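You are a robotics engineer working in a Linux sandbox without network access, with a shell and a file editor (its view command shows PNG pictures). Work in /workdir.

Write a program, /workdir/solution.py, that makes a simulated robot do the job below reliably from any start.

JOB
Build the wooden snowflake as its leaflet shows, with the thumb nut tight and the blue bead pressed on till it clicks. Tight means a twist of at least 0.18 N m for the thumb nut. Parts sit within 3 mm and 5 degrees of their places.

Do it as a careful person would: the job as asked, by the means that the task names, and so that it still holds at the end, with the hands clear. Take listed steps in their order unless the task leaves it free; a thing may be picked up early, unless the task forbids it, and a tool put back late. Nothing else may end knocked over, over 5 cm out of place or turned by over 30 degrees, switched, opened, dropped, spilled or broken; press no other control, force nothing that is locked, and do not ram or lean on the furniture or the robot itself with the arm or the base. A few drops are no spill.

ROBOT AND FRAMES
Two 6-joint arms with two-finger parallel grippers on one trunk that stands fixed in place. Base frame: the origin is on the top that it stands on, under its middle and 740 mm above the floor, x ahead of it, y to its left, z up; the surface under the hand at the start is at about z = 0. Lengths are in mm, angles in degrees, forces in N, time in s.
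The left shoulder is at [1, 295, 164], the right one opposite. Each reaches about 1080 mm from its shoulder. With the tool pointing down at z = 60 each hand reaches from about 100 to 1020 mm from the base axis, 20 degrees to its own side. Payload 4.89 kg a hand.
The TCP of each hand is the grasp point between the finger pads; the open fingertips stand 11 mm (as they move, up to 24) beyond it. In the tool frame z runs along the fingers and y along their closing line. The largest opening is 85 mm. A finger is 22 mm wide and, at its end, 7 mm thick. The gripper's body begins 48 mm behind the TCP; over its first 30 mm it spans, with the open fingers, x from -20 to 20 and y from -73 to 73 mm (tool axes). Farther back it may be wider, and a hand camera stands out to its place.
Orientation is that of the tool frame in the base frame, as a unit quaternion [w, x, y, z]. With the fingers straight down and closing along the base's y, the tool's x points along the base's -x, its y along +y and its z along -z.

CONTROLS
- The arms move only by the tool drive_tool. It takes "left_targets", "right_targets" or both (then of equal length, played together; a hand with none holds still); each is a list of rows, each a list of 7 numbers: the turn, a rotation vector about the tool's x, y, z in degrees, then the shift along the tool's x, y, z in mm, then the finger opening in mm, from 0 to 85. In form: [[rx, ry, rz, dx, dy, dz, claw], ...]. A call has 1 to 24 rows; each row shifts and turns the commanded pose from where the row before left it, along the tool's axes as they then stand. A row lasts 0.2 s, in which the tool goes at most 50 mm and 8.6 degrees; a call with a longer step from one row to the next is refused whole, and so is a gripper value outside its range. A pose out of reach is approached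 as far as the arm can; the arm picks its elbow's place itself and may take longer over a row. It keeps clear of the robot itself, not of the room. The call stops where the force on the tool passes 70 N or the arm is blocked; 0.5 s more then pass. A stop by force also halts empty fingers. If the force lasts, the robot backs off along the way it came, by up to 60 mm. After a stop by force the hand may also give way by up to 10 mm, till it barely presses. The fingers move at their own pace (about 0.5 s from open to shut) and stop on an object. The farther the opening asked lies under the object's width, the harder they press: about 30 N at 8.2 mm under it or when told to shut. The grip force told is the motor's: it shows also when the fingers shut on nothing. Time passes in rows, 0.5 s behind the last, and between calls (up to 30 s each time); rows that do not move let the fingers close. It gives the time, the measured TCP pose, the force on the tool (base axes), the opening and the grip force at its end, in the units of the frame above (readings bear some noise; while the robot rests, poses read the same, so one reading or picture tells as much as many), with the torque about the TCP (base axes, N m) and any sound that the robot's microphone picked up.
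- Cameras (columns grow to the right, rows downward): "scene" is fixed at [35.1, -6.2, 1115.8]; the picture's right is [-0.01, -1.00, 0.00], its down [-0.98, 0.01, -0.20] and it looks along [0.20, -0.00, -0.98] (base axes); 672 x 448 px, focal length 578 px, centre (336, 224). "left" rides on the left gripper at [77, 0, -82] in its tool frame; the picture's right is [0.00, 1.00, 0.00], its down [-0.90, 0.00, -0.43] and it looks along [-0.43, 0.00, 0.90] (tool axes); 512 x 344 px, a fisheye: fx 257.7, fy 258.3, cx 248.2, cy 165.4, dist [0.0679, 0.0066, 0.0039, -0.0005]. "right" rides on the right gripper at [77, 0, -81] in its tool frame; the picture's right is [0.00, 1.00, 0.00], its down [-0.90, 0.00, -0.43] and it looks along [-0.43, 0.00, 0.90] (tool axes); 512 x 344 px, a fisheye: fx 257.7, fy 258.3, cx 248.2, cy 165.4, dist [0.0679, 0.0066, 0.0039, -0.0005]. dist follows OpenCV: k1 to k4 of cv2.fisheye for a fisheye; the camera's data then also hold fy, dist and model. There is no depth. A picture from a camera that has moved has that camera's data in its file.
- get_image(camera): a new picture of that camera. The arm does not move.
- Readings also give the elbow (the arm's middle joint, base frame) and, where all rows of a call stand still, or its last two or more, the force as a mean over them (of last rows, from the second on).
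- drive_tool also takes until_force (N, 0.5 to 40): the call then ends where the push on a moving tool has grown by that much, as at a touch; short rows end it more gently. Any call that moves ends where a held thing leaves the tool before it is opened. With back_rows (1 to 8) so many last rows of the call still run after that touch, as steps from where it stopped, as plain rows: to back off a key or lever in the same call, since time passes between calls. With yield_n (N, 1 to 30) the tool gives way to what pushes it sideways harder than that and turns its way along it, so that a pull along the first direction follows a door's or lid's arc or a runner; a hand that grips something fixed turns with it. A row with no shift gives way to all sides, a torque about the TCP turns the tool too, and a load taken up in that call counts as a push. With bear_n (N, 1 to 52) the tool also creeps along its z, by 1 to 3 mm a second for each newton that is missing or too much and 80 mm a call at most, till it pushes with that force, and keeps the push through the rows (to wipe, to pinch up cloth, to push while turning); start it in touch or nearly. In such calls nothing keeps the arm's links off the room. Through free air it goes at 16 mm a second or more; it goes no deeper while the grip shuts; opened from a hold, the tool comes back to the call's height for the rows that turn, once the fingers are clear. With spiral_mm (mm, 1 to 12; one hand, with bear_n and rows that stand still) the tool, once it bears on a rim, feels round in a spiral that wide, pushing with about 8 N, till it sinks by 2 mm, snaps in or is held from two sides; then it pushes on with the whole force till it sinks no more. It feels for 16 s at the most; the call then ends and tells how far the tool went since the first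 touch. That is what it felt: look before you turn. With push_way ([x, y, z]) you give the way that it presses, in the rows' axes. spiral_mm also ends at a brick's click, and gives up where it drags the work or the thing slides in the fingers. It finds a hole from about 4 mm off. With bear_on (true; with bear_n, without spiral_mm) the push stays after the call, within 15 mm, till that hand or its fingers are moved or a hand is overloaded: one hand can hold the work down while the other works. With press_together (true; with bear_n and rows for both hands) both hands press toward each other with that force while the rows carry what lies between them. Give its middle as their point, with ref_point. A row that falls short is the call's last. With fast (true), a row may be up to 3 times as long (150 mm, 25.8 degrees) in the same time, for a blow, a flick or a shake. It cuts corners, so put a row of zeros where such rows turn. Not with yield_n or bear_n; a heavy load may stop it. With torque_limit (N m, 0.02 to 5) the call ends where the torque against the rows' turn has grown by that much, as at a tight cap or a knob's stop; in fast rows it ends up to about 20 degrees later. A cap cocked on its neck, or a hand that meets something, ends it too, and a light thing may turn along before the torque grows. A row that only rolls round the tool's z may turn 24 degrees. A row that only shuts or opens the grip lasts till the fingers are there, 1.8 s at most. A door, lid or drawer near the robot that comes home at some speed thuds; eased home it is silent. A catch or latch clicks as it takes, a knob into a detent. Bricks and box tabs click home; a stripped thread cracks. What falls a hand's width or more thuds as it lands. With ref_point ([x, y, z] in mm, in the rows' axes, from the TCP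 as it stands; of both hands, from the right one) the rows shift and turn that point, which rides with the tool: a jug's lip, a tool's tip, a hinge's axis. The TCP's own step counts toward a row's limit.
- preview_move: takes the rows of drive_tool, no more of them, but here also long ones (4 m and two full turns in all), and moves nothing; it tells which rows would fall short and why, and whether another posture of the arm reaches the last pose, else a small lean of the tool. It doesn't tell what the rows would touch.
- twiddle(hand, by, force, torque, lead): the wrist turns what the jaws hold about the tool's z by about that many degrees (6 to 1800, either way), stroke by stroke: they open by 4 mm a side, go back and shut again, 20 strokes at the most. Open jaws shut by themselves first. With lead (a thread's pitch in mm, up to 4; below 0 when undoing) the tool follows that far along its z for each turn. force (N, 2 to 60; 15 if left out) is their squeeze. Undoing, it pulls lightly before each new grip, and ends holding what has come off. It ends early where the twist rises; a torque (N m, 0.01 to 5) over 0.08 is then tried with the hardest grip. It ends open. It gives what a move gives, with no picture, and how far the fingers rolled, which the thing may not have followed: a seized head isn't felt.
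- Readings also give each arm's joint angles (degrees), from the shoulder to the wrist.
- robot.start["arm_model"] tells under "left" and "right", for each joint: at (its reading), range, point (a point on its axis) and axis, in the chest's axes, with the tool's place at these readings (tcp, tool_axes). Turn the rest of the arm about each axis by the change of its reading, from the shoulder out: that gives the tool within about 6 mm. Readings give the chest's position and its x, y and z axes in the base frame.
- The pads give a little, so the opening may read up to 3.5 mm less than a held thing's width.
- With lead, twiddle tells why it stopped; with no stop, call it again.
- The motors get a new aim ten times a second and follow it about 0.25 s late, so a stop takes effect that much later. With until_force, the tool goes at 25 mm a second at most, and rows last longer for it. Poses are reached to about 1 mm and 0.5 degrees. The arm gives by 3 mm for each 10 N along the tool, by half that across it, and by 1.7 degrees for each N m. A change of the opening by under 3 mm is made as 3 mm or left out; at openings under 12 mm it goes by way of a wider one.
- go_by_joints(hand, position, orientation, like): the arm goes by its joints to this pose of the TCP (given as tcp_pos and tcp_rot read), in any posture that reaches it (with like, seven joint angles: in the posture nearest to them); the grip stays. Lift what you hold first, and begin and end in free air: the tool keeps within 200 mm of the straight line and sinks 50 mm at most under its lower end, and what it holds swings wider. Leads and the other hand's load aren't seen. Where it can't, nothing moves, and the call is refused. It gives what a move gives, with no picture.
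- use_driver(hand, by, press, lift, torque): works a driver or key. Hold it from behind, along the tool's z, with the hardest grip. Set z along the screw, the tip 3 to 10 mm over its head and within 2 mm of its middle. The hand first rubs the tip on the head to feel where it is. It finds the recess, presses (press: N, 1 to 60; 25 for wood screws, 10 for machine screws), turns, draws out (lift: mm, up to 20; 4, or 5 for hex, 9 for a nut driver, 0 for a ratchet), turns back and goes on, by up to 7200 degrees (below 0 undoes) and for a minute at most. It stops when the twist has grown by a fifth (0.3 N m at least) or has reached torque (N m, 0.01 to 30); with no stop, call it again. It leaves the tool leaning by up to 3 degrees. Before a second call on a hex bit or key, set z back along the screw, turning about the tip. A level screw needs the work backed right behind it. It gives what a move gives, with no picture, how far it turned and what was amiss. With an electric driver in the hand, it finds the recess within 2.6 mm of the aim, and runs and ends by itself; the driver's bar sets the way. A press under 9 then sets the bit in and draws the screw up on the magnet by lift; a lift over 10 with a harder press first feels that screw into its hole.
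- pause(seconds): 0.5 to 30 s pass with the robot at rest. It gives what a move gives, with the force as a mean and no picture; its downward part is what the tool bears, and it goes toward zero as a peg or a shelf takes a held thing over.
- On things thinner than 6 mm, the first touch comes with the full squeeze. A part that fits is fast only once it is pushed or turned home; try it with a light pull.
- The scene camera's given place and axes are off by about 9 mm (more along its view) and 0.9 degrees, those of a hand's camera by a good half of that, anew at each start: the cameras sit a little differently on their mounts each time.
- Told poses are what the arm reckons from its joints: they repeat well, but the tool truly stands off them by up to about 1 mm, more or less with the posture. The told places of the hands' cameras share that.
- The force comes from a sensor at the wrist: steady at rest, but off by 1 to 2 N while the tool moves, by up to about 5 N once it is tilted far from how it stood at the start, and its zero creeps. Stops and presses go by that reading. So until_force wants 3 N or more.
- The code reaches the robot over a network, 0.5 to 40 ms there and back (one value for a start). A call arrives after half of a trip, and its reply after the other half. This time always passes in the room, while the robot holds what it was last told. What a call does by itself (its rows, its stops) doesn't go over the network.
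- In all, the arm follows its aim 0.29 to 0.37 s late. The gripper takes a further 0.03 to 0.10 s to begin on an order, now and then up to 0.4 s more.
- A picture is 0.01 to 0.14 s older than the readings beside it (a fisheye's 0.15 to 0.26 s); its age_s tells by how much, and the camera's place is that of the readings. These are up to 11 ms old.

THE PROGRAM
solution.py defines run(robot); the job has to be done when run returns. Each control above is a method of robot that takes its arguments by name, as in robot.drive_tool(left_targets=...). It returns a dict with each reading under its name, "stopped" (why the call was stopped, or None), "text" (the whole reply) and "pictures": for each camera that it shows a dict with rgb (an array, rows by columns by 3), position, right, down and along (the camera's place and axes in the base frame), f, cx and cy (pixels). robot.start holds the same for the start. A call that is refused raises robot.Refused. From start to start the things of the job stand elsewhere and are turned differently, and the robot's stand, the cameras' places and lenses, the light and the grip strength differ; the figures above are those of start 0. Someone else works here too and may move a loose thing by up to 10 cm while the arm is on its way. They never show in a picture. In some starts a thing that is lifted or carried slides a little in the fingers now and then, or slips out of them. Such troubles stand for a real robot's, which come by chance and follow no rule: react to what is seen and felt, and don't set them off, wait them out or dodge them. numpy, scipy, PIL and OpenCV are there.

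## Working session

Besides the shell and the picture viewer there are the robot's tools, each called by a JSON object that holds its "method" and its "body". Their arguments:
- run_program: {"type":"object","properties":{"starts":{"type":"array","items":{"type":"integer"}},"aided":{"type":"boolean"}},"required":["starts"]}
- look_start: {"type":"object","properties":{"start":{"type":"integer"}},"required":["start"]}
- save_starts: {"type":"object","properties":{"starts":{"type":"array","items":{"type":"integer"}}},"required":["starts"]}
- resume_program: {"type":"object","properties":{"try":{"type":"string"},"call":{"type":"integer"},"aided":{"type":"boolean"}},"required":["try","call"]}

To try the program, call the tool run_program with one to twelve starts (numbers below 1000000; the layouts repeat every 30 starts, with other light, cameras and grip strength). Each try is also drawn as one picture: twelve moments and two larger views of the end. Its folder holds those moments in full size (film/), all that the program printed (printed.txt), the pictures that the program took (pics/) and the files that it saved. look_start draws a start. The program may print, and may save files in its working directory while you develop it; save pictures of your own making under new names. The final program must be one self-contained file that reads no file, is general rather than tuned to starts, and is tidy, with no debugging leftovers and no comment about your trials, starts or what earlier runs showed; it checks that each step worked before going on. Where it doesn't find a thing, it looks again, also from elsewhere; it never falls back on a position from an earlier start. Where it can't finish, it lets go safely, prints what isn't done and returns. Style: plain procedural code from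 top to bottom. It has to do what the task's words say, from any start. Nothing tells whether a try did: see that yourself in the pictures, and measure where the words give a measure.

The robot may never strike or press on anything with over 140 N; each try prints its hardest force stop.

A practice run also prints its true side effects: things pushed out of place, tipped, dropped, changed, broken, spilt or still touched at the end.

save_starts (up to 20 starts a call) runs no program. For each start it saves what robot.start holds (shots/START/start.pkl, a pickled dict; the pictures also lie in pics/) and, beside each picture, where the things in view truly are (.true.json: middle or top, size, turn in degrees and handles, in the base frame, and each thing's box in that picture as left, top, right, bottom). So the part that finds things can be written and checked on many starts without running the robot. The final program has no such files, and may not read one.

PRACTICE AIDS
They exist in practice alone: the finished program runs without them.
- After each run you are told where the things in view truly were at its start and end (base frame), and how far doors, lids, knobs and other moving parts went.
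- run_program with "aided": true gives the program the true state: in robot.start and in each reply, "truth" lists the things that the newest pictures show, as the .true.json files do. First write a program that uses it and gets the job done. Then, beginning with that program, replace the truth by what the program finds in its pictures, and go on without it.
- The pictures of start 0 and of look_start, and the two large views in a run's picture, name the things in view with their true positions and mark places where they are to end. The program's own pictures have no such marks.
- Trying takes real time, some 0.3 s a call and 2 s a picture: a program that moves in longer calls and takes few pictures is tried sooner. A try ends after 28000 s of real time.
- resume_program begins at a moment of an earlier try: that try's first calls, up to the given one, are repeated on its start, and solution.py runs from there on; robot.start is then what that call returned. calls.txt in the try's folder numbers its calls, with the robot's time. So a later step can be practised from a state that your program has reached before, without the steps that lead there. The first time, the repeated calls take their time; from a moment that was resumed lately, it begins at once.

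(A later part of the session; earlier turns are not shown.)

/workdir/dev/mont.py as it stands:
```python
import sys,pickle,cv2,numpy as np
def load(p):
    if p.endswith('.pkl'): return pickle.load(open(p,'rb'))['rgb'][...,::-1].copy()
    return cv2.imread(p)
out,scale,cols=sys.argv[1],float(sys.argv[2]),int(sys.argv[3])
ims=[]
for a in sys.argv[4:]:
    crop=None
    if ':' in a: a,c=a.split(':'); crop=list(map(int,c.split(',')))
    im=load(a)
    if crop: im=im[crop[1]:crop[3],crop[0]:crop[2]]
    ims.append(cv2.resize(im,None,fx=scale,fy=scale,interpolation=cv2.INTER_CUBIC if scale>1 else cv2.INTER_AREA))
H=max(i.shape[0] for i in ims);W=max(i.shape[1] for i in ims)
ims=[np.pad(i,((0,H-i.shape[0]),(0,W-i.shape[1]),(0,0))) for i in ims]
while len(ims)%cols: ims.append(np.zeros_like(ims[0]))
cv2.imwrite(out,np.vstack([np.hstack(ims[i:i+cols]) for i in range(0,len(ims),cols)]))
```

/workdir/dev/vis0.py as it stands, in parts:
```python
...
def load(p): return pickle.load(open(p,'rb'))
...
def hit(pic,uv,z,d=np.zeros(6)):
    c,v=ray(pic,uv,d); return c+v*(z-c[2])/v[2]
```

```bash
cd /workdir; ls runs; sed -n '20,50p' runs/010_start0/printed.txt | cut -c1-200; cd runs/010_start0; c=150,100,350,310; python3 ../../dev/mont.py ../../pics/a.png 2 3 n0.pkl:$c n1.pkl:$c n2.pkl:$c; ls film
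```

```text
003_start2
004_start0
005_start0
006_start0
007_start0
008_start0
009_start0
010_start0
chest position: [-0.1, 0.0, 163.9]
chest axes: [[1.0, 0.0, 0.0], [0.0, 1.0, 0.0], [0.0, 0.0, 1.0]]
[([204.0, 96.0, 25.0], 72.0)]
turn 128.5 [203.7  95.7  59.4] [   0.2    0.3 -105. ] F [0.2, -0.4, 0.1] M [0.06, 0.03, 0.05] w 26.1 26.7 []
-60.9 [([203.0, 96.0, 25.0], 60.0)]
turn 129.8 [204.1  95.8  59.7] [  -0.3   -0.1 -149.7] F [0.5, -0.2, 0.4] M [0.04, -0.13, 0.04] w 26.1 26.1 []
-105.8 [([203.0, 96.0, 25.0], 56.0)]
turn 131.1 [204.2  95.8  59.6] [ -0.2  -0.  165.1] F [0.2, -0.2, -0.2] M [0.0, -0.05, 0.01] w 26.1 26.2 []
-150.9 [([204.0, 96.0, 25.0], 49.0)]
turn 132.2 [203.2  94.8  59.1] [ -0.1   0.1 140.4] F [0.6, 0.2, -0.6] M [-0.07, 0.04, 0.05] w 26.1 26.2 ['left hand out of reach, approached as far as the arm can: row 2 (row 2: joint 6 at its end (1 
-175.5 [([203.0, 95.0, 25.0], 34.0)]
 133.4 [203.2  94.8  59. ] [ -0.1   0.1 140.4] F [0.2, -0.4, 0.0] M [0.06, 0.03, 0.03] w 36.0 0.0 []
 136.9 [203.2  94.7  59.2] [  0.1  -0.1 110.4] F [0.3, 0.0, 0.3] M [-0.01, 0.02, 0.0] w 36.3 0.0 []
 138.2 [203.2  94.8  59.3] [ -0.   -0.2 110.4] F [0.1, 0.1, 0.5] M [0.02, -0.04, 0.0] w 27.7 25.1 []
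154.4 [([203.0, 95.0, 25.0], 34.0)]
bear 140.4 [203.1  94.3  57.6] [-0.  -0.1 50.6] F [-1.1, 1.1, 5.6] M [0.04, 0.05, 0.04] w 26.1 28.3 []
94.7 [([203.0, 95.0, 25.0], 33.0)]
bear 141.9 [203.5  94.   57.4] [ 0.1 -0.2 -9.5] F [-1.2, 2.4, 11.0] M [-0.11, 0.15, 0.04] w 26.1 28.8 []
34.8 [([204.0, 94.0, 25.0], 33.0)]
bear 143.4 [204.   94.1  57.3] [  0.3  -0.1 -69.6] F [0.6, 0.2, 10.3] M [-0.12, 0.08, 0.03] w 26.1 29.2 []
-25.4 [([204.0, 94.0, 25.0], 33.0)]
bear 144.8 [204.6  93.9  57. ] [   0.4    0.2 -129.4] F [0.3, -0.6, 10.1] M [0.01, -0.07, 0.02] w 26.1 28.9 []
-85.2 [([204.0, 94.0, 25.0], 33.0)]
bear 146.3 [204.5  93.4  56.8] [  0.1   0.2 170.6] F [3.0, 0.1, 9.6] M [-0.2, -0.06, 0.02] w 26.1 28.5 []
-145.3 [([204.0, 94.0, 25.0], 33.0)]
 148.5 [203.3  94.4  54.5] [ -0.5   0.2 170.5] F [0.1, -0.3, 0.3] M [0.05, 0.01, 0.0] w 36.0 0.2 []
 152.2 [203.4  94.4  54.4] [ -0.3  -0.2 110.4] F [0.0, 0.0, 0.2] M [-0.01, 0.0, 0.0] w 36.0 0.1 []
regrip 153.4 [203.4  94.4  54.5] [ -0.1  -0.2 110.4] F [-0.2, -0.1, 0.7] M [0.03, 0.04, 0.01] w 27.7 25.7 []
bear 154.9 [204.4  94.2  54.5] [-0.1 -0.3 50.6] F [1.9, 1.3, 7.8] M [0.07, 0.04, 0.05] w 27.7 25.0 []
94.9 [([203.0, 94.0, 25.0], 33.0)]
bear 156.5 [204.4  93.4  54.1] [ 0.  -0.3 -9.6] F [1.2, -1.8, 7.2] M [0.01, -0.06, 0.04] w 27.7 24.8 []
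00_0s.png
01_16s.png
02_26s.png
03_42s.png
04_58s.png
05_73s.png
06_84s.png
07_102s.png
08_122s.png
09_145s.png
10_162s.png
11_185s.png
```

View /workdir/pics/a.png

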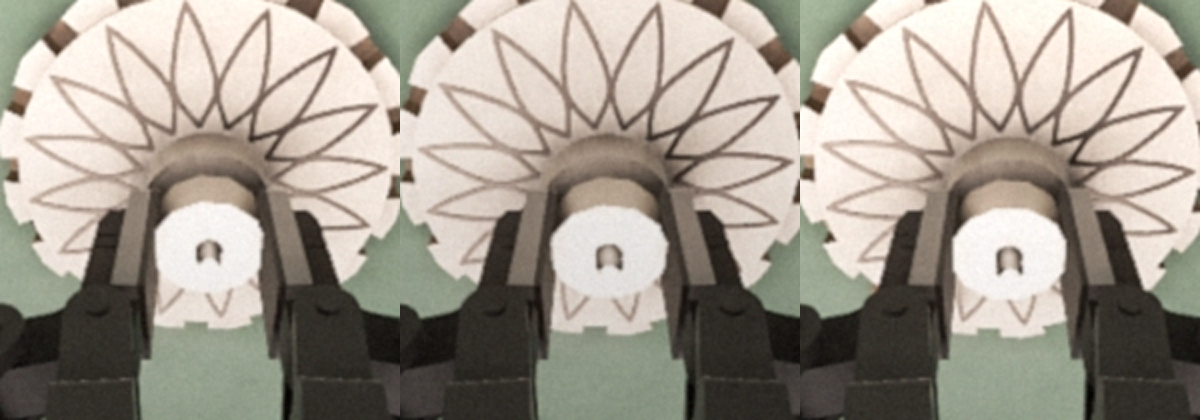

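```bash
cd /workdir; ls; ls dev runs; cat dev/base.py dev/kin0.py
```

```text
dev
pics
runs
shots
solution.py
start0
truth_list.py
dev:
base.py
e1.py
e2.py
e3.py
e4.py
e5.py
e6.py
e7.py
kin0.py
lib0.py
mont.py
t1.py
t2.py
t3.py
t4.py
t5.py
t6.py
t7.py
t8.py
vis0.py

runs:
003_start2
004_start0
005_start0
006_start0
007_start0
008_start0
009_start0
010_start0
import time, pickle
import numpy as np, cv2
from scipy.spatial.transform import Rotation as Rot
np.set_printoptions(precision=2,suppress=True,linewidth=170)
def quat_R(q):
    return Rot.from_quat([q[1], q[2], q[3], q[0]]).as_matrix()
def down(yaw, tilt=0.0):
    return Rot.from_euler('z', yaw, degrees=True).as_matrix() @ np.diag([-1., 1., -1.]) @ Rot.from_euler('y', tilt, degrees=True).as_matrix()
S = {}
def pose(h):
    return np.array(S['r'][h+'_tcp_pos'], float), quat_R(S['r'][h+'_tcp_rot'])
def init(robot):
    S['r']=robot.start; S['robot']=robot
    for h in ('left','right'): S[h]=pose(h); S[h+'w']=85.
def show(h, tag=''):
    r=S['r']; p,R=pose(h)
    print(tag, r['t'], p, Rot.from_matrix(R@np.diag([-1,1,-1])).as_euler('xyz',degrees=True).round(1), 'F', r[h+'_ft_force'], 'M', r[h+'_moment'], 'w', r[h+'_gripper_width'], r[h+'_gripper_force'], [l[:230] for l in r['text'].split('\n') if not l.startswith(('left_','right_','chest','t:','left j','right j'))])
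def go(h, p, R=None, claw=None, step=45., turn=8., tag=None, **kw):
    p0,R0=S[h]; p=np.array(p,float); R=R0 if R is None else R
    if claw is not None: S[h+'w']=float(claw)
    rv = Rot.from_matrix(R0.T @ R).as_rotvec()
    n = max(1, int(np.ceil(max(np.linalg.norm(p-p0)/step, np.degrees(np.linalg.norm(rv))/turn))))
    rows = []; Q = R0
    for i in range(n):
        rows.append([*map(float,np.degrees(rv/n)), *map(float,Q.T @ (p-p0)/n), S[h+'w']]); Q = Q @ Rot.from_rotvec(rv/n).as_matrix()
    S[h]=(p,R)
    for i in range(0, len(rows), 24):
        S['r'] = r = S['robot'].drive_tool(**{h+'_targets': rows[i:i+24]}, **kw)
        if r['stopped']:
            q=pose(h)[0]; u=(p-p0)/(np.linalg.norm(p-p0)+1e-9); S[h]=(p0+u*(u@(q-p0)),R); tag=tag or 'STOP'; break
    if tag: show(h,tag)
    return r
def rel(h,d,**kw): return go(h,S[h][0]+d,**kw)
def fine(h,p,R,**kw):
    go(h,p,R,**kw)
    for i in range(2):
        e=np.array(p)-pose(h)[0]
        if np.abs(e).max()<0.6: break
        rel(h,np.round(e*(np.abs(e)>0.6)))
def drive(h, rows, tag='', **kw):
    S['r'] = S['robot'].drive_tool(**{h+'_targets': [[float(v) for v in r] for r in rows]}, **kw); show(h, tag); return S['r']
def pause(s=0.5):
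    S['r'] = S['robot'].pause(seconds=s); return S['r']
def snap(h, name):
    pause(); r = S['robot'].get_image(camera=h); pic = dict(r['pictures'][h])
    pic['tcp'] = S['r'].get(h+'_tcp_pos'); pic['rot'] = S['r'].get(h+'_tcp_rot'); pic['truth']=r.get('truth'); pic['w']=S['r'][h+'_gripper_width']
    pickle.dump(pic, open(name+'.pkl', 'wb')); return pic
def u(a): return np.array([np.cos(np.radians(a)),np.sin(np.radians(a)),0])
SIDE={'left':-1.0,'right':1.0}
UP=np.array([0,0,1.])
def unit(v): return v/np.linalg.norm(v,axis=-1,keepdims=True)
def arm_shape(h,p,R):
    s=SIDE[h]; base=np.array([60,-420*s,164.])
    zt=R[...,2]; W=p-242*zt; d=W-base; r=np.hypot(d[...,0],d[...,1])
    phi=np.arctan2(d[...,1],d[...,0])-s*np.arcsin(np.minimum(134/r,1))
    f=np.stack([np.cos(phi),np.sin(phi),0*phi],-1); n=s*np.cross(UP,f)
    e5=unit(-s*np.cross(n,zt)); V=W-100*e5
    a=((V-base)*f).sum(-1); b=V[...,2]-164; D=np.hypot(a,b)
    ce=(D*D-425**2-392**2)/(2*425*392); el=np.arccos(np.clip(ce,-1,1))
    lift=np.arctan2(a,b)-np.arctan2(392*np.sin(el),425+392*np.cos(el))
    q4=lift+el+np.pi/2-(np.arctan2((e5*f).sum(-1),e5[...,2])+np.pi/2)%(2*np.pi)+np.pi/2
    q5=np.arccos((n*zt).sum(-1))
    q6=s*np.arctan2((np.cross(-e5,R[...,0])*zt).sum(-1),(-e5*R[...,0]).sum(-1))
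    q=np.degrees(np.stack([s*((phi+np.pi)%(2*np.pi)-np.pi),lift,el,q4,q5,q6],-1))
    E=base+425*(np.sin(lift)[...,None]*f+np.cos(lift)[...,None]*UP)
    B=base+0*E
    caps={'base':(B-164*UP,B-100*UP,75),'pan':(B-100*UP,B+20*UP,60),'sh':(B+38*n,B+158*n,60),'upper':(B+138*n,B+138*n+(E-B)*400/425,50),
      'elbow':(E+27*n,E+147*n,55),'fore':(E+7*n,V-127*n,38),'w1':(V-140*n,V,40),'w2':(V-10*e5,W+10*e5,40),'w3':(W-20*zt,W+60*zt,40),
      'body':(p-160*zt,p-95*zt,42),'knuck':(p-55*zt-50*R[...,1],p-55*zt+50*R[...,1],22),'f1':(p-40*zt+48*R[...,1],p+5*zt+48*R[...,1],12),'f2':(p-40*zt-48*R[...,1],p+5*zt-48*R[...,1],12),'cam':(p-95*zt+80*R[...,0],p-95*zt+80*R[...,0],25)}
    return q,caps,(r>134)&(ce<1)
def capdist(A,B,n=14):
    t=np.linspace(0,1,n)[:,None]; P=A[0]+t*(A[1]-A[0]); d=B[1]-B[0]
    s=np.clip((P-B[0])@d/(d@d+1e-9),0,1); return np.linalg.norm(P-B[0]-s[:,None]*d,axis=1).min()-A[2]-B[2]
def lean_R(yaw,lean,way):
    return Rot.from_rotvec(np.radians(lean)*np.array([-np.sin(np.radians(way)),np.cos(np.radians(way)),0])).as_matrix()@down(yaw)
```

```bash
cd /workdir; cat dev/vis0.py dev/mont.py; cat dev/e7.py; cat dev/t2.py
```

```text
import pickle, numpy as np, cv2
from scipy.spatial.transform import Rotation as Rot
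from scipy.ndimage import map_coordinates
from scipy.optimize import least_squares
def load(p): return pickle.load(open(p,'rb'))
def cam_of(pic, d=np.zeros(6)):
    R=np.array([pic['right'],pic['down'],pic['along']]).T
    u,s,vt=np.linalg.svd(R); R=u@vt
    return np.array(pic['position'])+R@d[:3], R@Rot.from_rotvec(np.radians(d[3:6])).as_matrix()
def project(pic,P,d=np.zeros(6)):
    c,R=cam_of(pic,d); q=(P-c)@R
    r=np.hypot(q[...,0],q[...,1])+1e-9; th=np.arctan2(r,q[...,2]); k=pic['dist']; t2=th*th
    td=th*(1+t2*(k[0]+t2*(k[1]+t2*(k[2]+t2*k[3]))))
    fs=1+(d[6] if len(d)>6 else 0)
    return np.stack([pic['cx']+fs*pic['f']*td*q[...,0]/r, pic['cy']+fs*pic['fy']*td*q[...,1]/r],-1)
def rectify(pic,c,z,half,res,d=np.zeros(6),yaw=0):
    a=np.arange(-half,half+1e-6,res); X,Y=np.meshgrid(a,-a)
    cs,sn=np.cos(np.radians(yaw)),np.sin(np.radians(yaw))
    P=np.stack([c[0]+cs*X-sn*Y,c[1]+sn*X+cs*Y,0*X+z],-1)
    uv=project(pic,P,d).astype(np.float32)
    return cv2.remap(pic['rgb'],uv[...,0],uv[...,1],cv2.INTER_CUBIC)
def edge_pts(poly,z,step=1.5,trim=1.2,skip=()):
    P=[];T=[];I=[]
    for i in range(len(poly)):
        if i in skip: continue
        a,b=np.array(poly[i],float),np.array(poly[(i+1)%len(poly)],float)
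        L=np.linalg.norm(b-a)
        if L<2*trim: continue
        n=max(1,int((L-2*trim)/step)+1)
        for s in (np.linspace(trim/L,1-trim/L,n) if n>1 else [0.5]):
            P.append([*(a+s*(b-a)),z]);T.append([*((b-a)/L),0]);I.append((i,s))
    return np.array(P),np.array(T),I
def pts_from(poly,z,I):
    poly=np.array(poly,float); i=np.array([a for a,b in I]); s=np.array([b for a,b in I])[:,None]
    a=poly[i]; b=poly[(i+1)%len(poly)]
    P=a+s*(b-a); T=(b-a)/np.linalg.norm(b-a,axis=1)[:,None]
    return np.c_[P,np.full(len(P),z)],np.c_[T,np.zeros(len(P))]
def place(P,x,y,yaw,vec=False):
    R=Rot.from_euler('z',yaw,degrees=True).as_matrix()
    return P@R.T+(0 if vec else np.array([x,y,0]))
def measure(pic,P,T,d,w,gray=None):
    g=pic.setdefault('g',cv2.GaussianBlur(pic['rgb'].astype(np.float32).mean(2),(0,0),0.5))
    uv=project(pic,P,d); t=project(pic,P+0.2*T,d)-uv; t/=np.linalg.norm(t,axis=1)[:,None]
    n=np.c_[-t[:,1],t[:,0]]
    o=project(pic,P+0.2*np.c_[T[:,1],-T[:,0],0*T[:,0]],d)-uv
    n*=np.sign((n*o).sum(1))[:,None]
    s=np.arange(-w-1.5,w+1.51,0.25)
    q=uv[:,None]+s[None,:,None]*n[:,None]
    v=map_coordinates(g,[q[...,1],q[...,0]],order=1,mode='nearest')
    gr=v[:,:-4]-v[:,4:]; sm=s[2:-2]
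    k=np.argmax(gr[:,4:-4],1)+4; r=np.arange(len(P))
    idx=k[:,None]+np.arange(-4,5); gw=np.clip(gr[r[:,None],idx]-0.5*gr[r,k][:,None],0,None)
    off=(gw*sm[idx]).sum(1)/(gw.sum(1)+1e-9)
    ok=(gr[r,k]>12)&(uv[:,0]>4)&(uv[:,0]<507)&(uv[:,1]>4)&(uv[:,1]<339)&(np.abs(off)<w-0.1)
    ok&=~((uv[:,1]>203)&((uv[:,0]<175)|(uv[:,0]>333)))
    return uv+off[:,None]*n,n,ok
def proj(pic,P,d=np.zeros(6)):
    c,R=cam_of(pic,d); q=(P-c)@R
    if 'dist' in pic: uv=project(pic,P,d)
    else: uv=np.stack([pic['cx']+pic['f']*q[...,0]/q[...,2],pic['cy']+pic['f']*q[...,1]/q[...,2]],-1)
    uv[q[...,2]<1]=-1
    return uv
def ray(pic,uv,d=np.zeros(6)):
    c,R=cam_of(pic,d); x=(uv[0]-pic['cx'])/pic['f']; y=(uv[1]-pic['cy'])/pic.get('fy',pic['f'])
    if 'dist' in pic:
        x,y=cv2.fisheye.undistortPoints(np.array([[[x,y]]]),np.eye(3),np.array(pic['dist']))[0,0]
    v=R@[x,y,1]; return c,v/np.linalg.norm(v)
def hit(pic,uv,z,d=np.zeros(6)):
    c,v=ray(pic,uv,d); return c+v*(z-c[2])/v[2]
import sys,pickle,cv2,numpy as np
def load(p):
    if p.endswith('.pkl'): return pickle.load(open(p,'rb'))['rgb'][...,::-1].copy()
    return cv2.imread(p)
out,scale,cols=sys.argv[1],float(sys.argv[2]),int(sys.argv[3])
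ims=[]
for a in sys.argv[4:]:
    crop=None
    if ':' in a: a,c=a.split(':'); crop=list(map(int,c.split(',')))
    im=load(a)
    if crop: im=im[crop[1]:crop[3],crop[0]:crop[2]]
    ims.append(cv2.resize(im,None,fx=scale,fy=scale,interpolation=cv2.INTER_CUBIC if scale>1 else cv2.INTER_AREA))
H=max(i.shape[0] for i in ims);W=max(i.shape[1] for i in ims)
ims=[np.pad(i,((0,H-i.shape[0]),(0,W-i.shape[1]),(0,0))) for i in ims]
while len(ims)%cols: ims.append(np.zeros_like(ims[0]))
cv2.imwrite(out,np.vstack([np.hstack(ims[i:i+cols]) for i in range(0,len(ims),cols)]))
def hubyaw():
    t=S['robot'].get_image(camera='left')['truth']
    return [(x['centre'],x['yaw']) for x in t if 'hub' in x['name']]
def run(robot):
    init(robot); h='left'; Z=UP
    print(robot.start['left_joint angles'], robot.start['text'])
    print(hubyaw())
    for i in range(4):
        drive(h,[[0,0,15,0,0,0,18]]*3,'turn',torque_limit=0.1); print(S['r']['left_joint angles'][-1],hubyaw())
    drive(h,[[0,0,0,0,0,0,36]]*2); drive(h,[[0,0,-24,0,0,0,36]]*13+[[0,0,-18,0,0,0,36]]); drive(h,[[0,0,0,0,0,0,18]]*2); print(S['r']['left_joint angles'][-1],hubyaw())
    for k in range(3):
        for i in range(5):
            drive(h,[[0,0,15,0,0,0,18]]*4,'bear',torque_limit=0.25,bear_n=10); print(S['r']['left_joint angles'][-1],hubyaw())
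            if S['r']['stopped']: break
        snap(h,f'n{k}')
        if i<4: break
        drive(h,[[0,0,0,0,0,-2,36]]+[[0,0,0,0,0,0,36]]); drive(h,[[0,0,-20,0,0,0,36]]*15); drive(h,[[0,0,0,0,0,0,18]]*2,'regrip')
from vis0 import *
D='../runs/005_start0/'
pics=[load(D+f'h{k}.pkl') for k in range(16)]
def hub_poly(s):
    A,ri,wi,wo,ri2,wi2,wo2,A2,rc=s
    poly=[]
    for k in range(16):
        a=np.radians(22.5*k); c,sn=np.cos(a),np.sin(a)
        r,w1,w2,AA=(ri,wi,wo,A) if k%2==0 else (ri2,wi2,wo2,A2)
        for x,y in ((AA,-w2/2),(r,-w1/2),(r,w1/2),(AA,w2/2),(rc*np.cos(np.pi/16),rc*np.sin(np.pi/16))):
            poly.append((c*x-sn*y,sn*x+c*y))
    return poly
s0=np.array([60,34,11.6,8,42,10.5,8,60,61.2])
_,_,I=edge_pts(hub_poly(s0),12)
# per-image free fit first
def fit_one(pic,z=12):
    x=np.array([204,95,72.,0,z])
    best=None
    for w in (9,6,4,3,2.5):
        P,T=pts_from(hub_poly(s0),x[4],I)
        m,n,ok=measure(pic,place(P,*x[:3]),place(T,*x[:3],True),np.zeros(6),w)
        def f(x):
            P,T=pts_from(hub_poly(s0),x[4],I)
            return (((m-project(pic,place(P,*x[:3])))*n).sum(1)-x[3])[ok]
        r=least_squares(f,x,loss='soft_l1',f_scale=0.3); x=r.x
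    return x,m,n,ok,np.median(np.abs(r.fun))
obs=[]
for p in pics:
    x,m,n,ok,e=fit_one(p); print(np.round(x,2),ok.sum(),round(e,3)); obs.append((m,n,ok))
N=len(pics)
def f(v):
    x=v[:4]; d=v[4:11]; s=v[11:20]; b=v[20:20+N]; e=v[20+N:].reshape(N,3)
    P,T=pts_from(hub_poly(s),x[3],I); W=place(P,*x[:3]); out=[]
    for i,(p,(m,n,ok)) in enumerate(zip(pics,obs)):
        out.append((((m-project(p,W+e[i],d))*n).sum(1)-b[i])[ok])
    return np.concatenate(out+[e.ravel()*1.0,[d[6]*1e4]])
v=np.r_[204,95,72,12,np.zeros(7),s0,np.zeros(N),np.zeros(3*N)]
r=least_squares(f,v,loss='soft_l1',f_scale=0.3,x_scale='jac',max_nfev=25); v=r.x
np.set_printoptions(precision=2,suppress=True,linewidth=150)
print('pose',v[:4],'d',v[4:11],'shape',v[11:20],'bias',v[20:20+N],np.median(np.abs(r.fun))); print(v[20+N:].reshape(N,3).T)
```

View /workdir/start0/pics/000_scene.png

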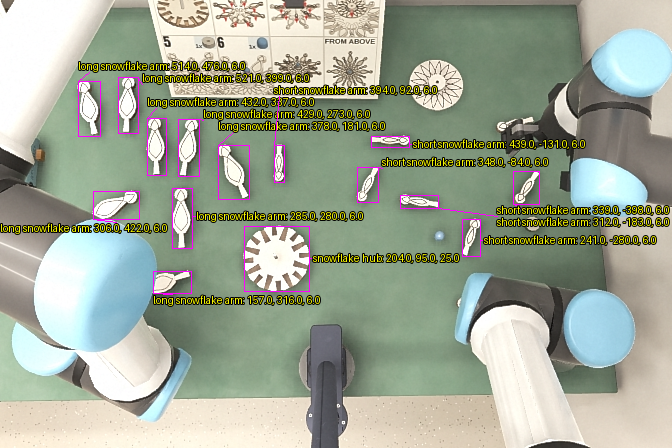

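```bash
cd /workdir; ls runs/009_start0 runs/005_start0 | head -120; cat runs/009_start0/calls.txt | tail -50 | cut -c1-200; cat dev/e6.py; python dev/mont.py /tmp/m.png 1 3 runs/009_start0/{ngrip,nhover,nover,ntouch}.pkl runs/010_start0/n0.pkl runs/010_start0/n1.pkl
```

```text
runs/005_start0:
b0.pkl
b1.pkl
b2.pkl
b3.pkl
b4.pkl
b5.pkl
b6.pkl
b7.pkl
c0.pkl
c1.pkl
c2.pkl
c3.pkl
c4.pkl
c5.pkl
calls.txt
film
film.png
h0.pkl
h1.pkl
h10.pkl
h11.pkl
h12.pkl
h13.pkl
h14.pkl
h15.pkl
h2.pkl
h3.pkl
h4.pkl
h5.pkl
h6.pkl
h7.pkl
h8.pkl
h9.pkl
l0.pkl
l1.pkl
l2.pkl
l3.pkl
l4.pkl
l5.pkl
l6.pkl
l7.pkl
n0.pkl
n1.pkl
n2.pkl
n3.pkl
pics
printed.txt
s0.pkl
s1.pkl
s2.pkl
s3.pkl
s4.pkl
s5.pkl
s6.pkl
s7.pkl
solution.py
w0.pkl
w15.pkl
w25.pkl
w40.pkl
w60.pkl
w85.pkl

runs/009_start0:
calls.txt
cdone.pkl
cgrip.pkl
chover.pkl
cin0.pkl
cin1.pkl
cin2.pkl
film
film.png
log.pkl
ngrip.pkl
nhover.pkl
nover.pkl
npre.pkl
ntouch.pkl
ntw0.pkl
ntw1.pkl
ntw2.pkl
pics
printed.txt
solution.py
96 88.7 s drive_tool
97 89.6 s drive_tool
98 90.5 s drive_tool
99 91.4 s drive_tool
100 92.4 s pause
101 92.4 s get_image
102 93.3 s drive_tool
103 94.2 s drive_tool
104 95.0 s drive_tool
105 95.9 s drive_tool
106 96.8 s drive_tool
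107 97.7 s drive_tool
108 98.5 s drive_tool
109 99.5 s pause
110 99.6 s get_image
111 102.4 s drive_tool
112 103.5 s drive_tool
113 104.6 s drive_tool
114 105.6 s pause
115 105.6 s get_image
116 107.7 s drive_tool
117 109.3 s drive_tool
118 110.4 s pause
119 110.4 s get_image
120 111.5 s drive_tool
121 112.3 s drive_tool
122 113.4 s drive_tool
123 114.4 s pause
124 114.5 s get_image
125 115.5 s drive_tool
126 117.2 s drive_tool
127 119.3 s drive_tool
128 120.3 s pause
129 120.3 s get_image
130 121.2 s drive_tool
131 122.1 s drive_tool
132 123.1 s pause
133 123.1 s get_image
134 126.2 s drive_tool
135 127.2 s pause
136 127.2 s get_image
137 177.6 s twiddle
138 178.6 s pause
139 178.6 s get_image
140 230.3 s twiddle
141 231.3 s pause
142 231.3 s get_image
143 252.2 s twiddle
144 253.3 s pause
145 253.3 s get_image
def sync(h): S[h]=(pose(h)[0],S[h][1])
def run(robot):
    init(robot); h='left'; Z=UP; rng=np.random.default_rng(1)
    hub=np.array([203.8,95.34,0])
    go('right',[500,-330,420],down(0))
    go(h,[330,0,100],down(20)); log=[]
    for i in range(70):
        p=np.array([330,0,100])+rng.uniform(-2.5,2.5,3)+(i%2)*6*Z; y=20+(rng.uniform(-2,2) if i>35 else 0)
        go(h,p,down(y)); log.append((p,y,*pose(h)))
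    pickle.dump(log,open('log.pkl','wb'))
    c=np.array([562,-229.5,0]); go(h,[450,-200,100],down(-45),claw=50); go(h,c+100*Z); fine(h,c+29*Z,down(-45),tag='at')
    rel(h,0*Z,claw=25,tag='grip'); snap(h,'cgrip'); off=pose(h)[0]-c
    rel(h,60*Z,tag='lift'); go(h,[350,-100,95]); go(h,hub+95*Z+75*u(-45)); snap(h,'chover'); 
    for lat in (2,1,0):
        fine(h,hub+off*[1,1,0]+83*Z+[lat,0,0],down(-45),tag=f'lat{lat}')
        for j in range(4): rel(h,-2*Z,tag=' dn')
        snap(h,f'cin{lat}')
        if lat: rel(h,8*Z)
    rel(h,-45*Z,step=4,until_force=5,tag='seat'); rel(h,0*Z,claw=48); rel(h,50*Z); snap(h,'cdone')
    c=np.array([266.2,-402.4,0]); go(h,[300,-200,100],down(-60),claw=45); go(h,c+80*Z,tag='over'); snap(h,'npre'); fine(h,c+26*Z,down(-60),tag='at')
    rel(h,0*Z,claw=18,tag='grip'); snap(h,'ngrip'); off=pose(h)[0]-c; print(off)
    rel(h,60*Z); go(h,[300,-200,90]); go(h,hub+90*Z+30*u(-60)); snap(h,'nhover')
    fine(h,hub+80*Z,down(-60),tag='over'); snap(h,'nover')
    rel(h,-30*Z,step=2,until_force=4,tag='touch'); snap(h,'ntouch')
    for i in range(3):
        S['r']=robot.twiddle(hand=h,by=720,force=15,lead=1.0); show(h,'tw'); print(S['r']['text'][-400:] if i==0 else ''); snap(h,f'ntw{i}')
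```

View /tmp/m.png

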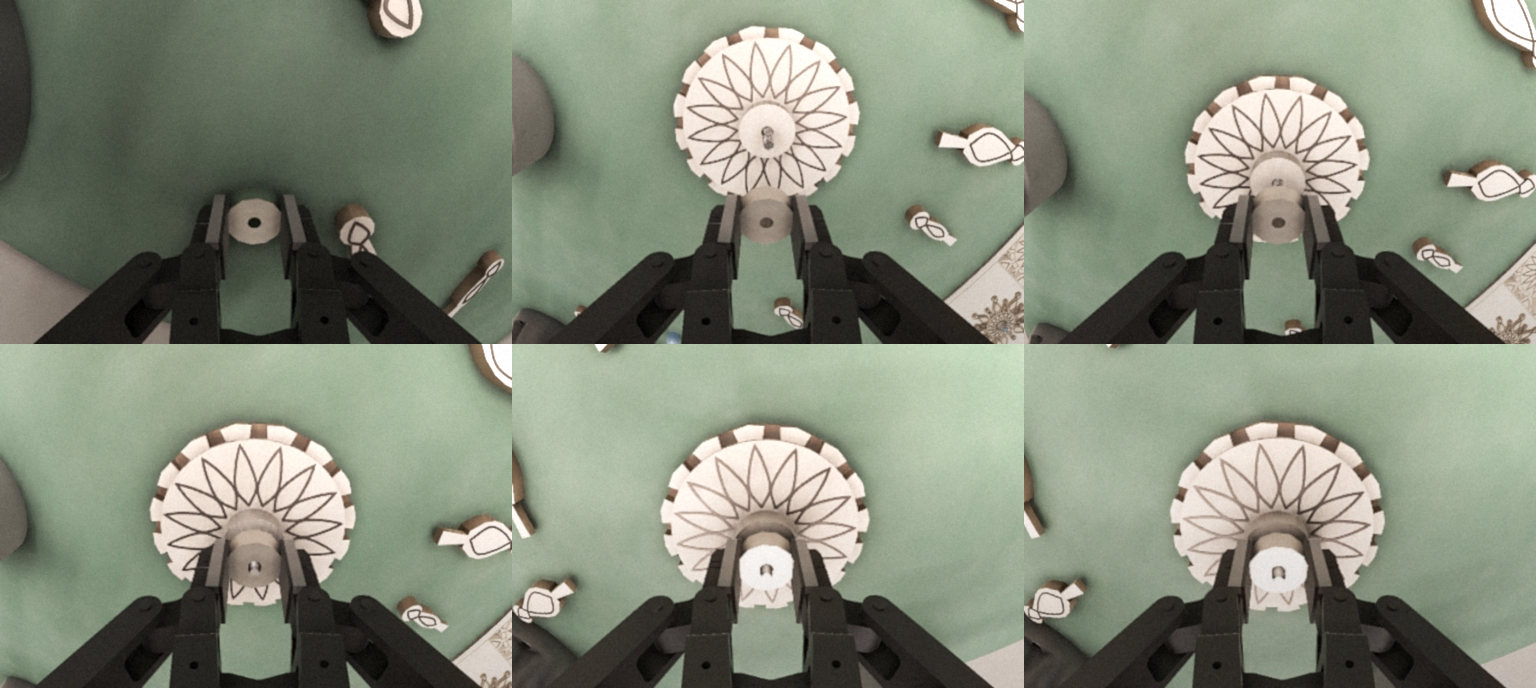

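```bash
cd /workdir; cat runs/010_start0/printed.txt | cut -c1-260 | tail -60
```

```text
right_mean force: [-1.61, -0.68, 0.42]
right_moment: [0.1, -0.22, -0.03]
right_gripper_width: 85.1
right_gripper_force: 0.0
right_joint angles: [-5.8, -7.6, 0.0, 86.3, 78.7, 90.0, -5.9]
right_elbow: [5.0, -407.0, 585.0]
chest position: [-0.1, 0.0, 163.9]
chest axes: [[1.0, 0.0, 0.0], [0.0, 1.0, 0.0], [0.0, 0.0, 1.0]]
[([204.0, 96.0, 25.0], 72.0)]
turn 128.5 [203.7  95.7  59.4] [   0.2    0.3 -105. ] F [0.2, -0.4, 0.1] M [0.06, 0.03, 0.05] w 26.1 26.7 []
-60.9 [([203.0, 96.0, 25.0], 60.0)]
turn 129.8 [204.1  95.8  59.7] [  -0.3   -0.1 -149.7] F [0.5, -0.2, 0.4] M [0.04, -0.13, 0.04] w 26.1 26.1 []
-105.8 [([203.0, 96.0, 25.0], 56.0)]
turn 131.1 [204.2  95.8  59.6] [ -0.2  -0.  165.1] F [0.2, -0.2, -0.2] M [0.0, -0.05, 0.01] w 26.1 26.2 []
-150.9 [([204.0, 96.0, 25.0], 49.0)]
turn 132.2 [203.2  94.8  59.1] [ -0.1   0.1 140.4] F [0.6, 0.2, -0.6] M [-0.07, 0.04, 0.05] w 26.1 26.2 ['left hand out of reach, approached as far as the arm can: row 2 (row 2: joint 6 at its end (1 is at the shoulder); short by 1.0 mm and 5.0 degrees)']
-175.5 [([203.0, 95.0, 25.0], 34.0)]
 133.4 [203.2  94.8  59. ] [ -0.1   0.1 140.4] F [0.2, -0.4, 0.0] M [0.06, 0.03, 0.03] w 36.0 0.0 []
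 136.9 [203.2  94.7  59.2] [  0.1  -0.1 110.4] F [0.3, 0.0, 0.3] M [-0.01, 0.02, 0.0] w 36.3 0.0 []
 138.2 [203.2  94.8  59.3] [ -0.   -0.2 110.4] F [0.1, 0.1, 0.5] M [0.02, -0.04, 0.0] w 27.7 25.1 []
154.4 [([203.0, 95.0, 25.0], 34.0)]
bear 140.4 [203.1  94.3  57.6] [-0.  -0.1 50.6] F [-1.1, 1.1, 5.6] M [0.04, 0.05, 0.04] w 26.1 28.3 []
94.7 [([203.0, 95.0, 25.0], 33.0)]
bear 141.9 [203.5  94.   57.4] [ 0.1 -0.2 -9.5] F [-1.2, 2.4, 11.0] M [-0.11, 0.15, 0.04] w 26.1 28.8 []
34.8 [([204.0, 94.0, 25.0], 33.0)]
bear 143.4 [204.   94.1  57.3] [  0.3  -0.1 -69.6] F [0.6, 0.2, 10.3] M [-0.12, 0.08, 0.03] w 26.1 29.2 []
-25.4 [([204.0, 94.0, 25.0], 33.0)]
bear 144.8 [204.6  93.9  57. ] [   0.4    0.2 -129.4] F [0.3, -0.6, 10.1] M [0.01, -0.07, 0.02] w 26.1 28.9 []
-85.2 [([204.0, 94.0, 25.0], 33.0)]
bear 146.3 [204.5  93.4  56.8] [  0.1   0.2 170.6] F [3.0, 0.1, 9.6] M [-0.2, -0.06, 0.02] w 26.1 28.5 []
-145.3 [([204.0, 94.0, 25.0], 33.0)]
 148.5 [203.3  94.4  54.5] [ -0.5   0.2 170.5] F [0.1, -0.3, 0.3] M [0.05, 0.01, 0.0] w 36.0 0.2 []
 152.2 [203.4  94.4  54.4] [ -0.3  -0.2 110.4] F [0.0, 0.0, 0.2] M [-0.01, 0.0, 0.0] w 36.0 0.1 []
regrip 153.4 [203.4  94.4  54.5] [ -0.1  -0.2 110.4] F [-0.2, -0.1, 0.7] M [0.03, 0.04, 0.01] w 27.7 25.7 []
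bear 154.9 [204.4  94.2  54.5] [-0.1 -0.3 50.6] F [1.9, 1.3, 7.8] M [0.07, 0.04, 0.05] w 27.7 25.0 []
94.9 [([203.0, 94.0, 25.0], 33.0)]
bear 156.5 [204.4  93.4  54.1] [ 0.  -0.3 -9.6] F [1.2, -1.8, 7.2] M [0.01, -0.06, 0.04] w 27.7 24.8 []
34.7 [([203.0, 94.0, 25.0], 33.0)]
bear 158.0 [203.7  93.3  53.2] [  0.3   0.  -69.4] F [0.3, -2.0, 10.0] M [0.05, 0.05, 0.04] w 27.7 24.8 []
-25.0 [([203.0, 95.0, 25.0], 32.0)]
bear 159.7 [203.2  93.7  53. ] [   0.1    0.2 -129.6] F [-1.9, -1.8, 8.2] M [-0.04, 0.06, 0.02] w 27.7 25.1 []
-85.2 [([203.0, 95.0, 25.0], 32.0)]
bear 161.2 [202.8  94.6  52.3] [ -0.2   0.1 170.6] F [-1.7, 1.5, 8.8] M [0.11, 0.05, 0.03] w 27.7 24.5 []
-145.0 [([203.0, 95.0, 25.0], 32.0)]
 163.4 [203.1  94.4  51.4] [ -0.2   0.1 170.5] F [-0.1, -0.5, 0.3] M [0.1, -0.02, 0.01] w 36.3 0.0 []
 167.1 [203.3  94.5  51. ] [ -0.4  -0.2 110.5] F [-0.2, 0.2, 0.2] M [0.01, -0.04, 0.01] w 36.3 0.0 []
regrip 168.3 [203.3  94.4  52.3] [ -0.4  -0.2 110.5] F [-0.8, 0.1, 4.8] M [0.09, -0.01, -0.01] w 27.7 23.5 []
bear 170.5 [203.5  93.9  52.1] [-0.2 -0.2 50.4] F [1.3, -1.5, 8.1] M [0.01, 0.05, 0.04] w 27.7 29.4 []
94.7 [([203.0, 94.0, 25.0], 32.0)]
bear 172.4 [203.7  93.6  52.1] [ 0.  -0.1 -9.3] F [1.0, 0.9, 10.3] M [-0.14, 0.12, 0.06] w 27.7 29.0 []
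34.9 [([203.0, 94.0, 25.0], 30.0)]
bear 173.9 [203.1  94.3  52.2] [  0.2  -0.  -69.3] F [-0.6, 0.7, 9.3] M [0.1, 0.05, 0.03] w 27.7 29.3 []
-25.0 [([203.0, 95.0, 25.0], 22.0)]
bear 175.8 [203.6  93.9  52.1] [   0.3    0.1 -129.4] F [-1.6, -1.4, 11.9] M [0.14, 0.11, 0.07] w 27.1 28.8 []
-85.1 [([203.0, 94.0, 25.0], 10.0)]
bear 177.8 [203.6  93.8  52.2] [ -0.    0.2 170.6] F [-0.5, -1.1, 7.8] M [-0.12, -0.05, 0.05] w 27.1 28.3 []
-145.1 [([203.0, 94.0, 25.0], -15.0)]
 179.9 [203.6  94.8  51.4] [ -0.    0.1 170.5] F [0.5, -0.8, 0.8] M [-0.01, 0.09, 0.0] w 36.3 0.6 []
 183.6 [203.5  94.6  51.4] [ -0.1  -0.3 110.4] F [-0.1, 0.5, 2.7] M [0.0, 0.15, -0.07] w 36.3 0.4 []
regrip 184.8 [203.4  93.9  52.5] [  0.2  -0.1 110.5] F [-0.8, -0.2, 5.5] M [-0.02, 0.08, -0.04] w 18.5 1.2 []
```

```bash
cd /workdir; grep -n "b{" dev/e*.py | cut -c1-300; python dev/mont.py /tmp/m.png 1 4 runs/005_start0/b{0,1,2,3,4,5,6,7}.pkl; cat > /tmp/a.py <<'E'
import sys; sys.path.insert(0,'dev')
from vis0 import *
d=np.array([-2.61,1.02,-4.76,-0.17,-0.04,-0.14])
for k in range(8):
    p=load(f'runs/005_start0/b{k}.pkl'); im=p['rgb'].astype(int)
    m=((im[...,2]-im[...,0]>30)&(im[...,2]-im[...,1]>5)).astype(np.uint8)
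    n,l,st,c=cv2.connectedComponentsWithStats(m)
    i=1+np.argmax(st[1:,4]); print(p['tcp'],st[i],hit(p,c[i],10,d))
E
python /tmp/a.py
```

```text
[274.7, -214.7, 44.9] [ 216  120   36   40 1045] [ 240.97911685 -224.79555872   10.        ]
[219.8, -214.6, 45.5] [222 212  29  36 790] [ 243.63752335 -223.89605819   10.        ]
[245.0, -185.3, 45.4] [ 229  114   37   36 1031] [ 249.19173459 -223.97055557   10.        ]
[244.8, -239.5, 44.1] [233 214  30  28 585] [ 248.76616532 -219.38815415   10.        ]
[215.5, -212.7, 45.5] [ 240  124   36   37 1008] [ 248.76239256 -216.94462742   10.        ]
[269.7, -217.2, 45.3] [242 219  29  30 626] [ 244.61477376 -216.44210737   10.        ]
[245.3, -244.4, 45.8] [ 227  132   36   40 1056] [ 240.94399773 -216.13315405   10.        ]
[245.3, -189.7, 44.8] [231 222  29  35 771] [ 241.10134635 -218.77476271   10.        ]
```

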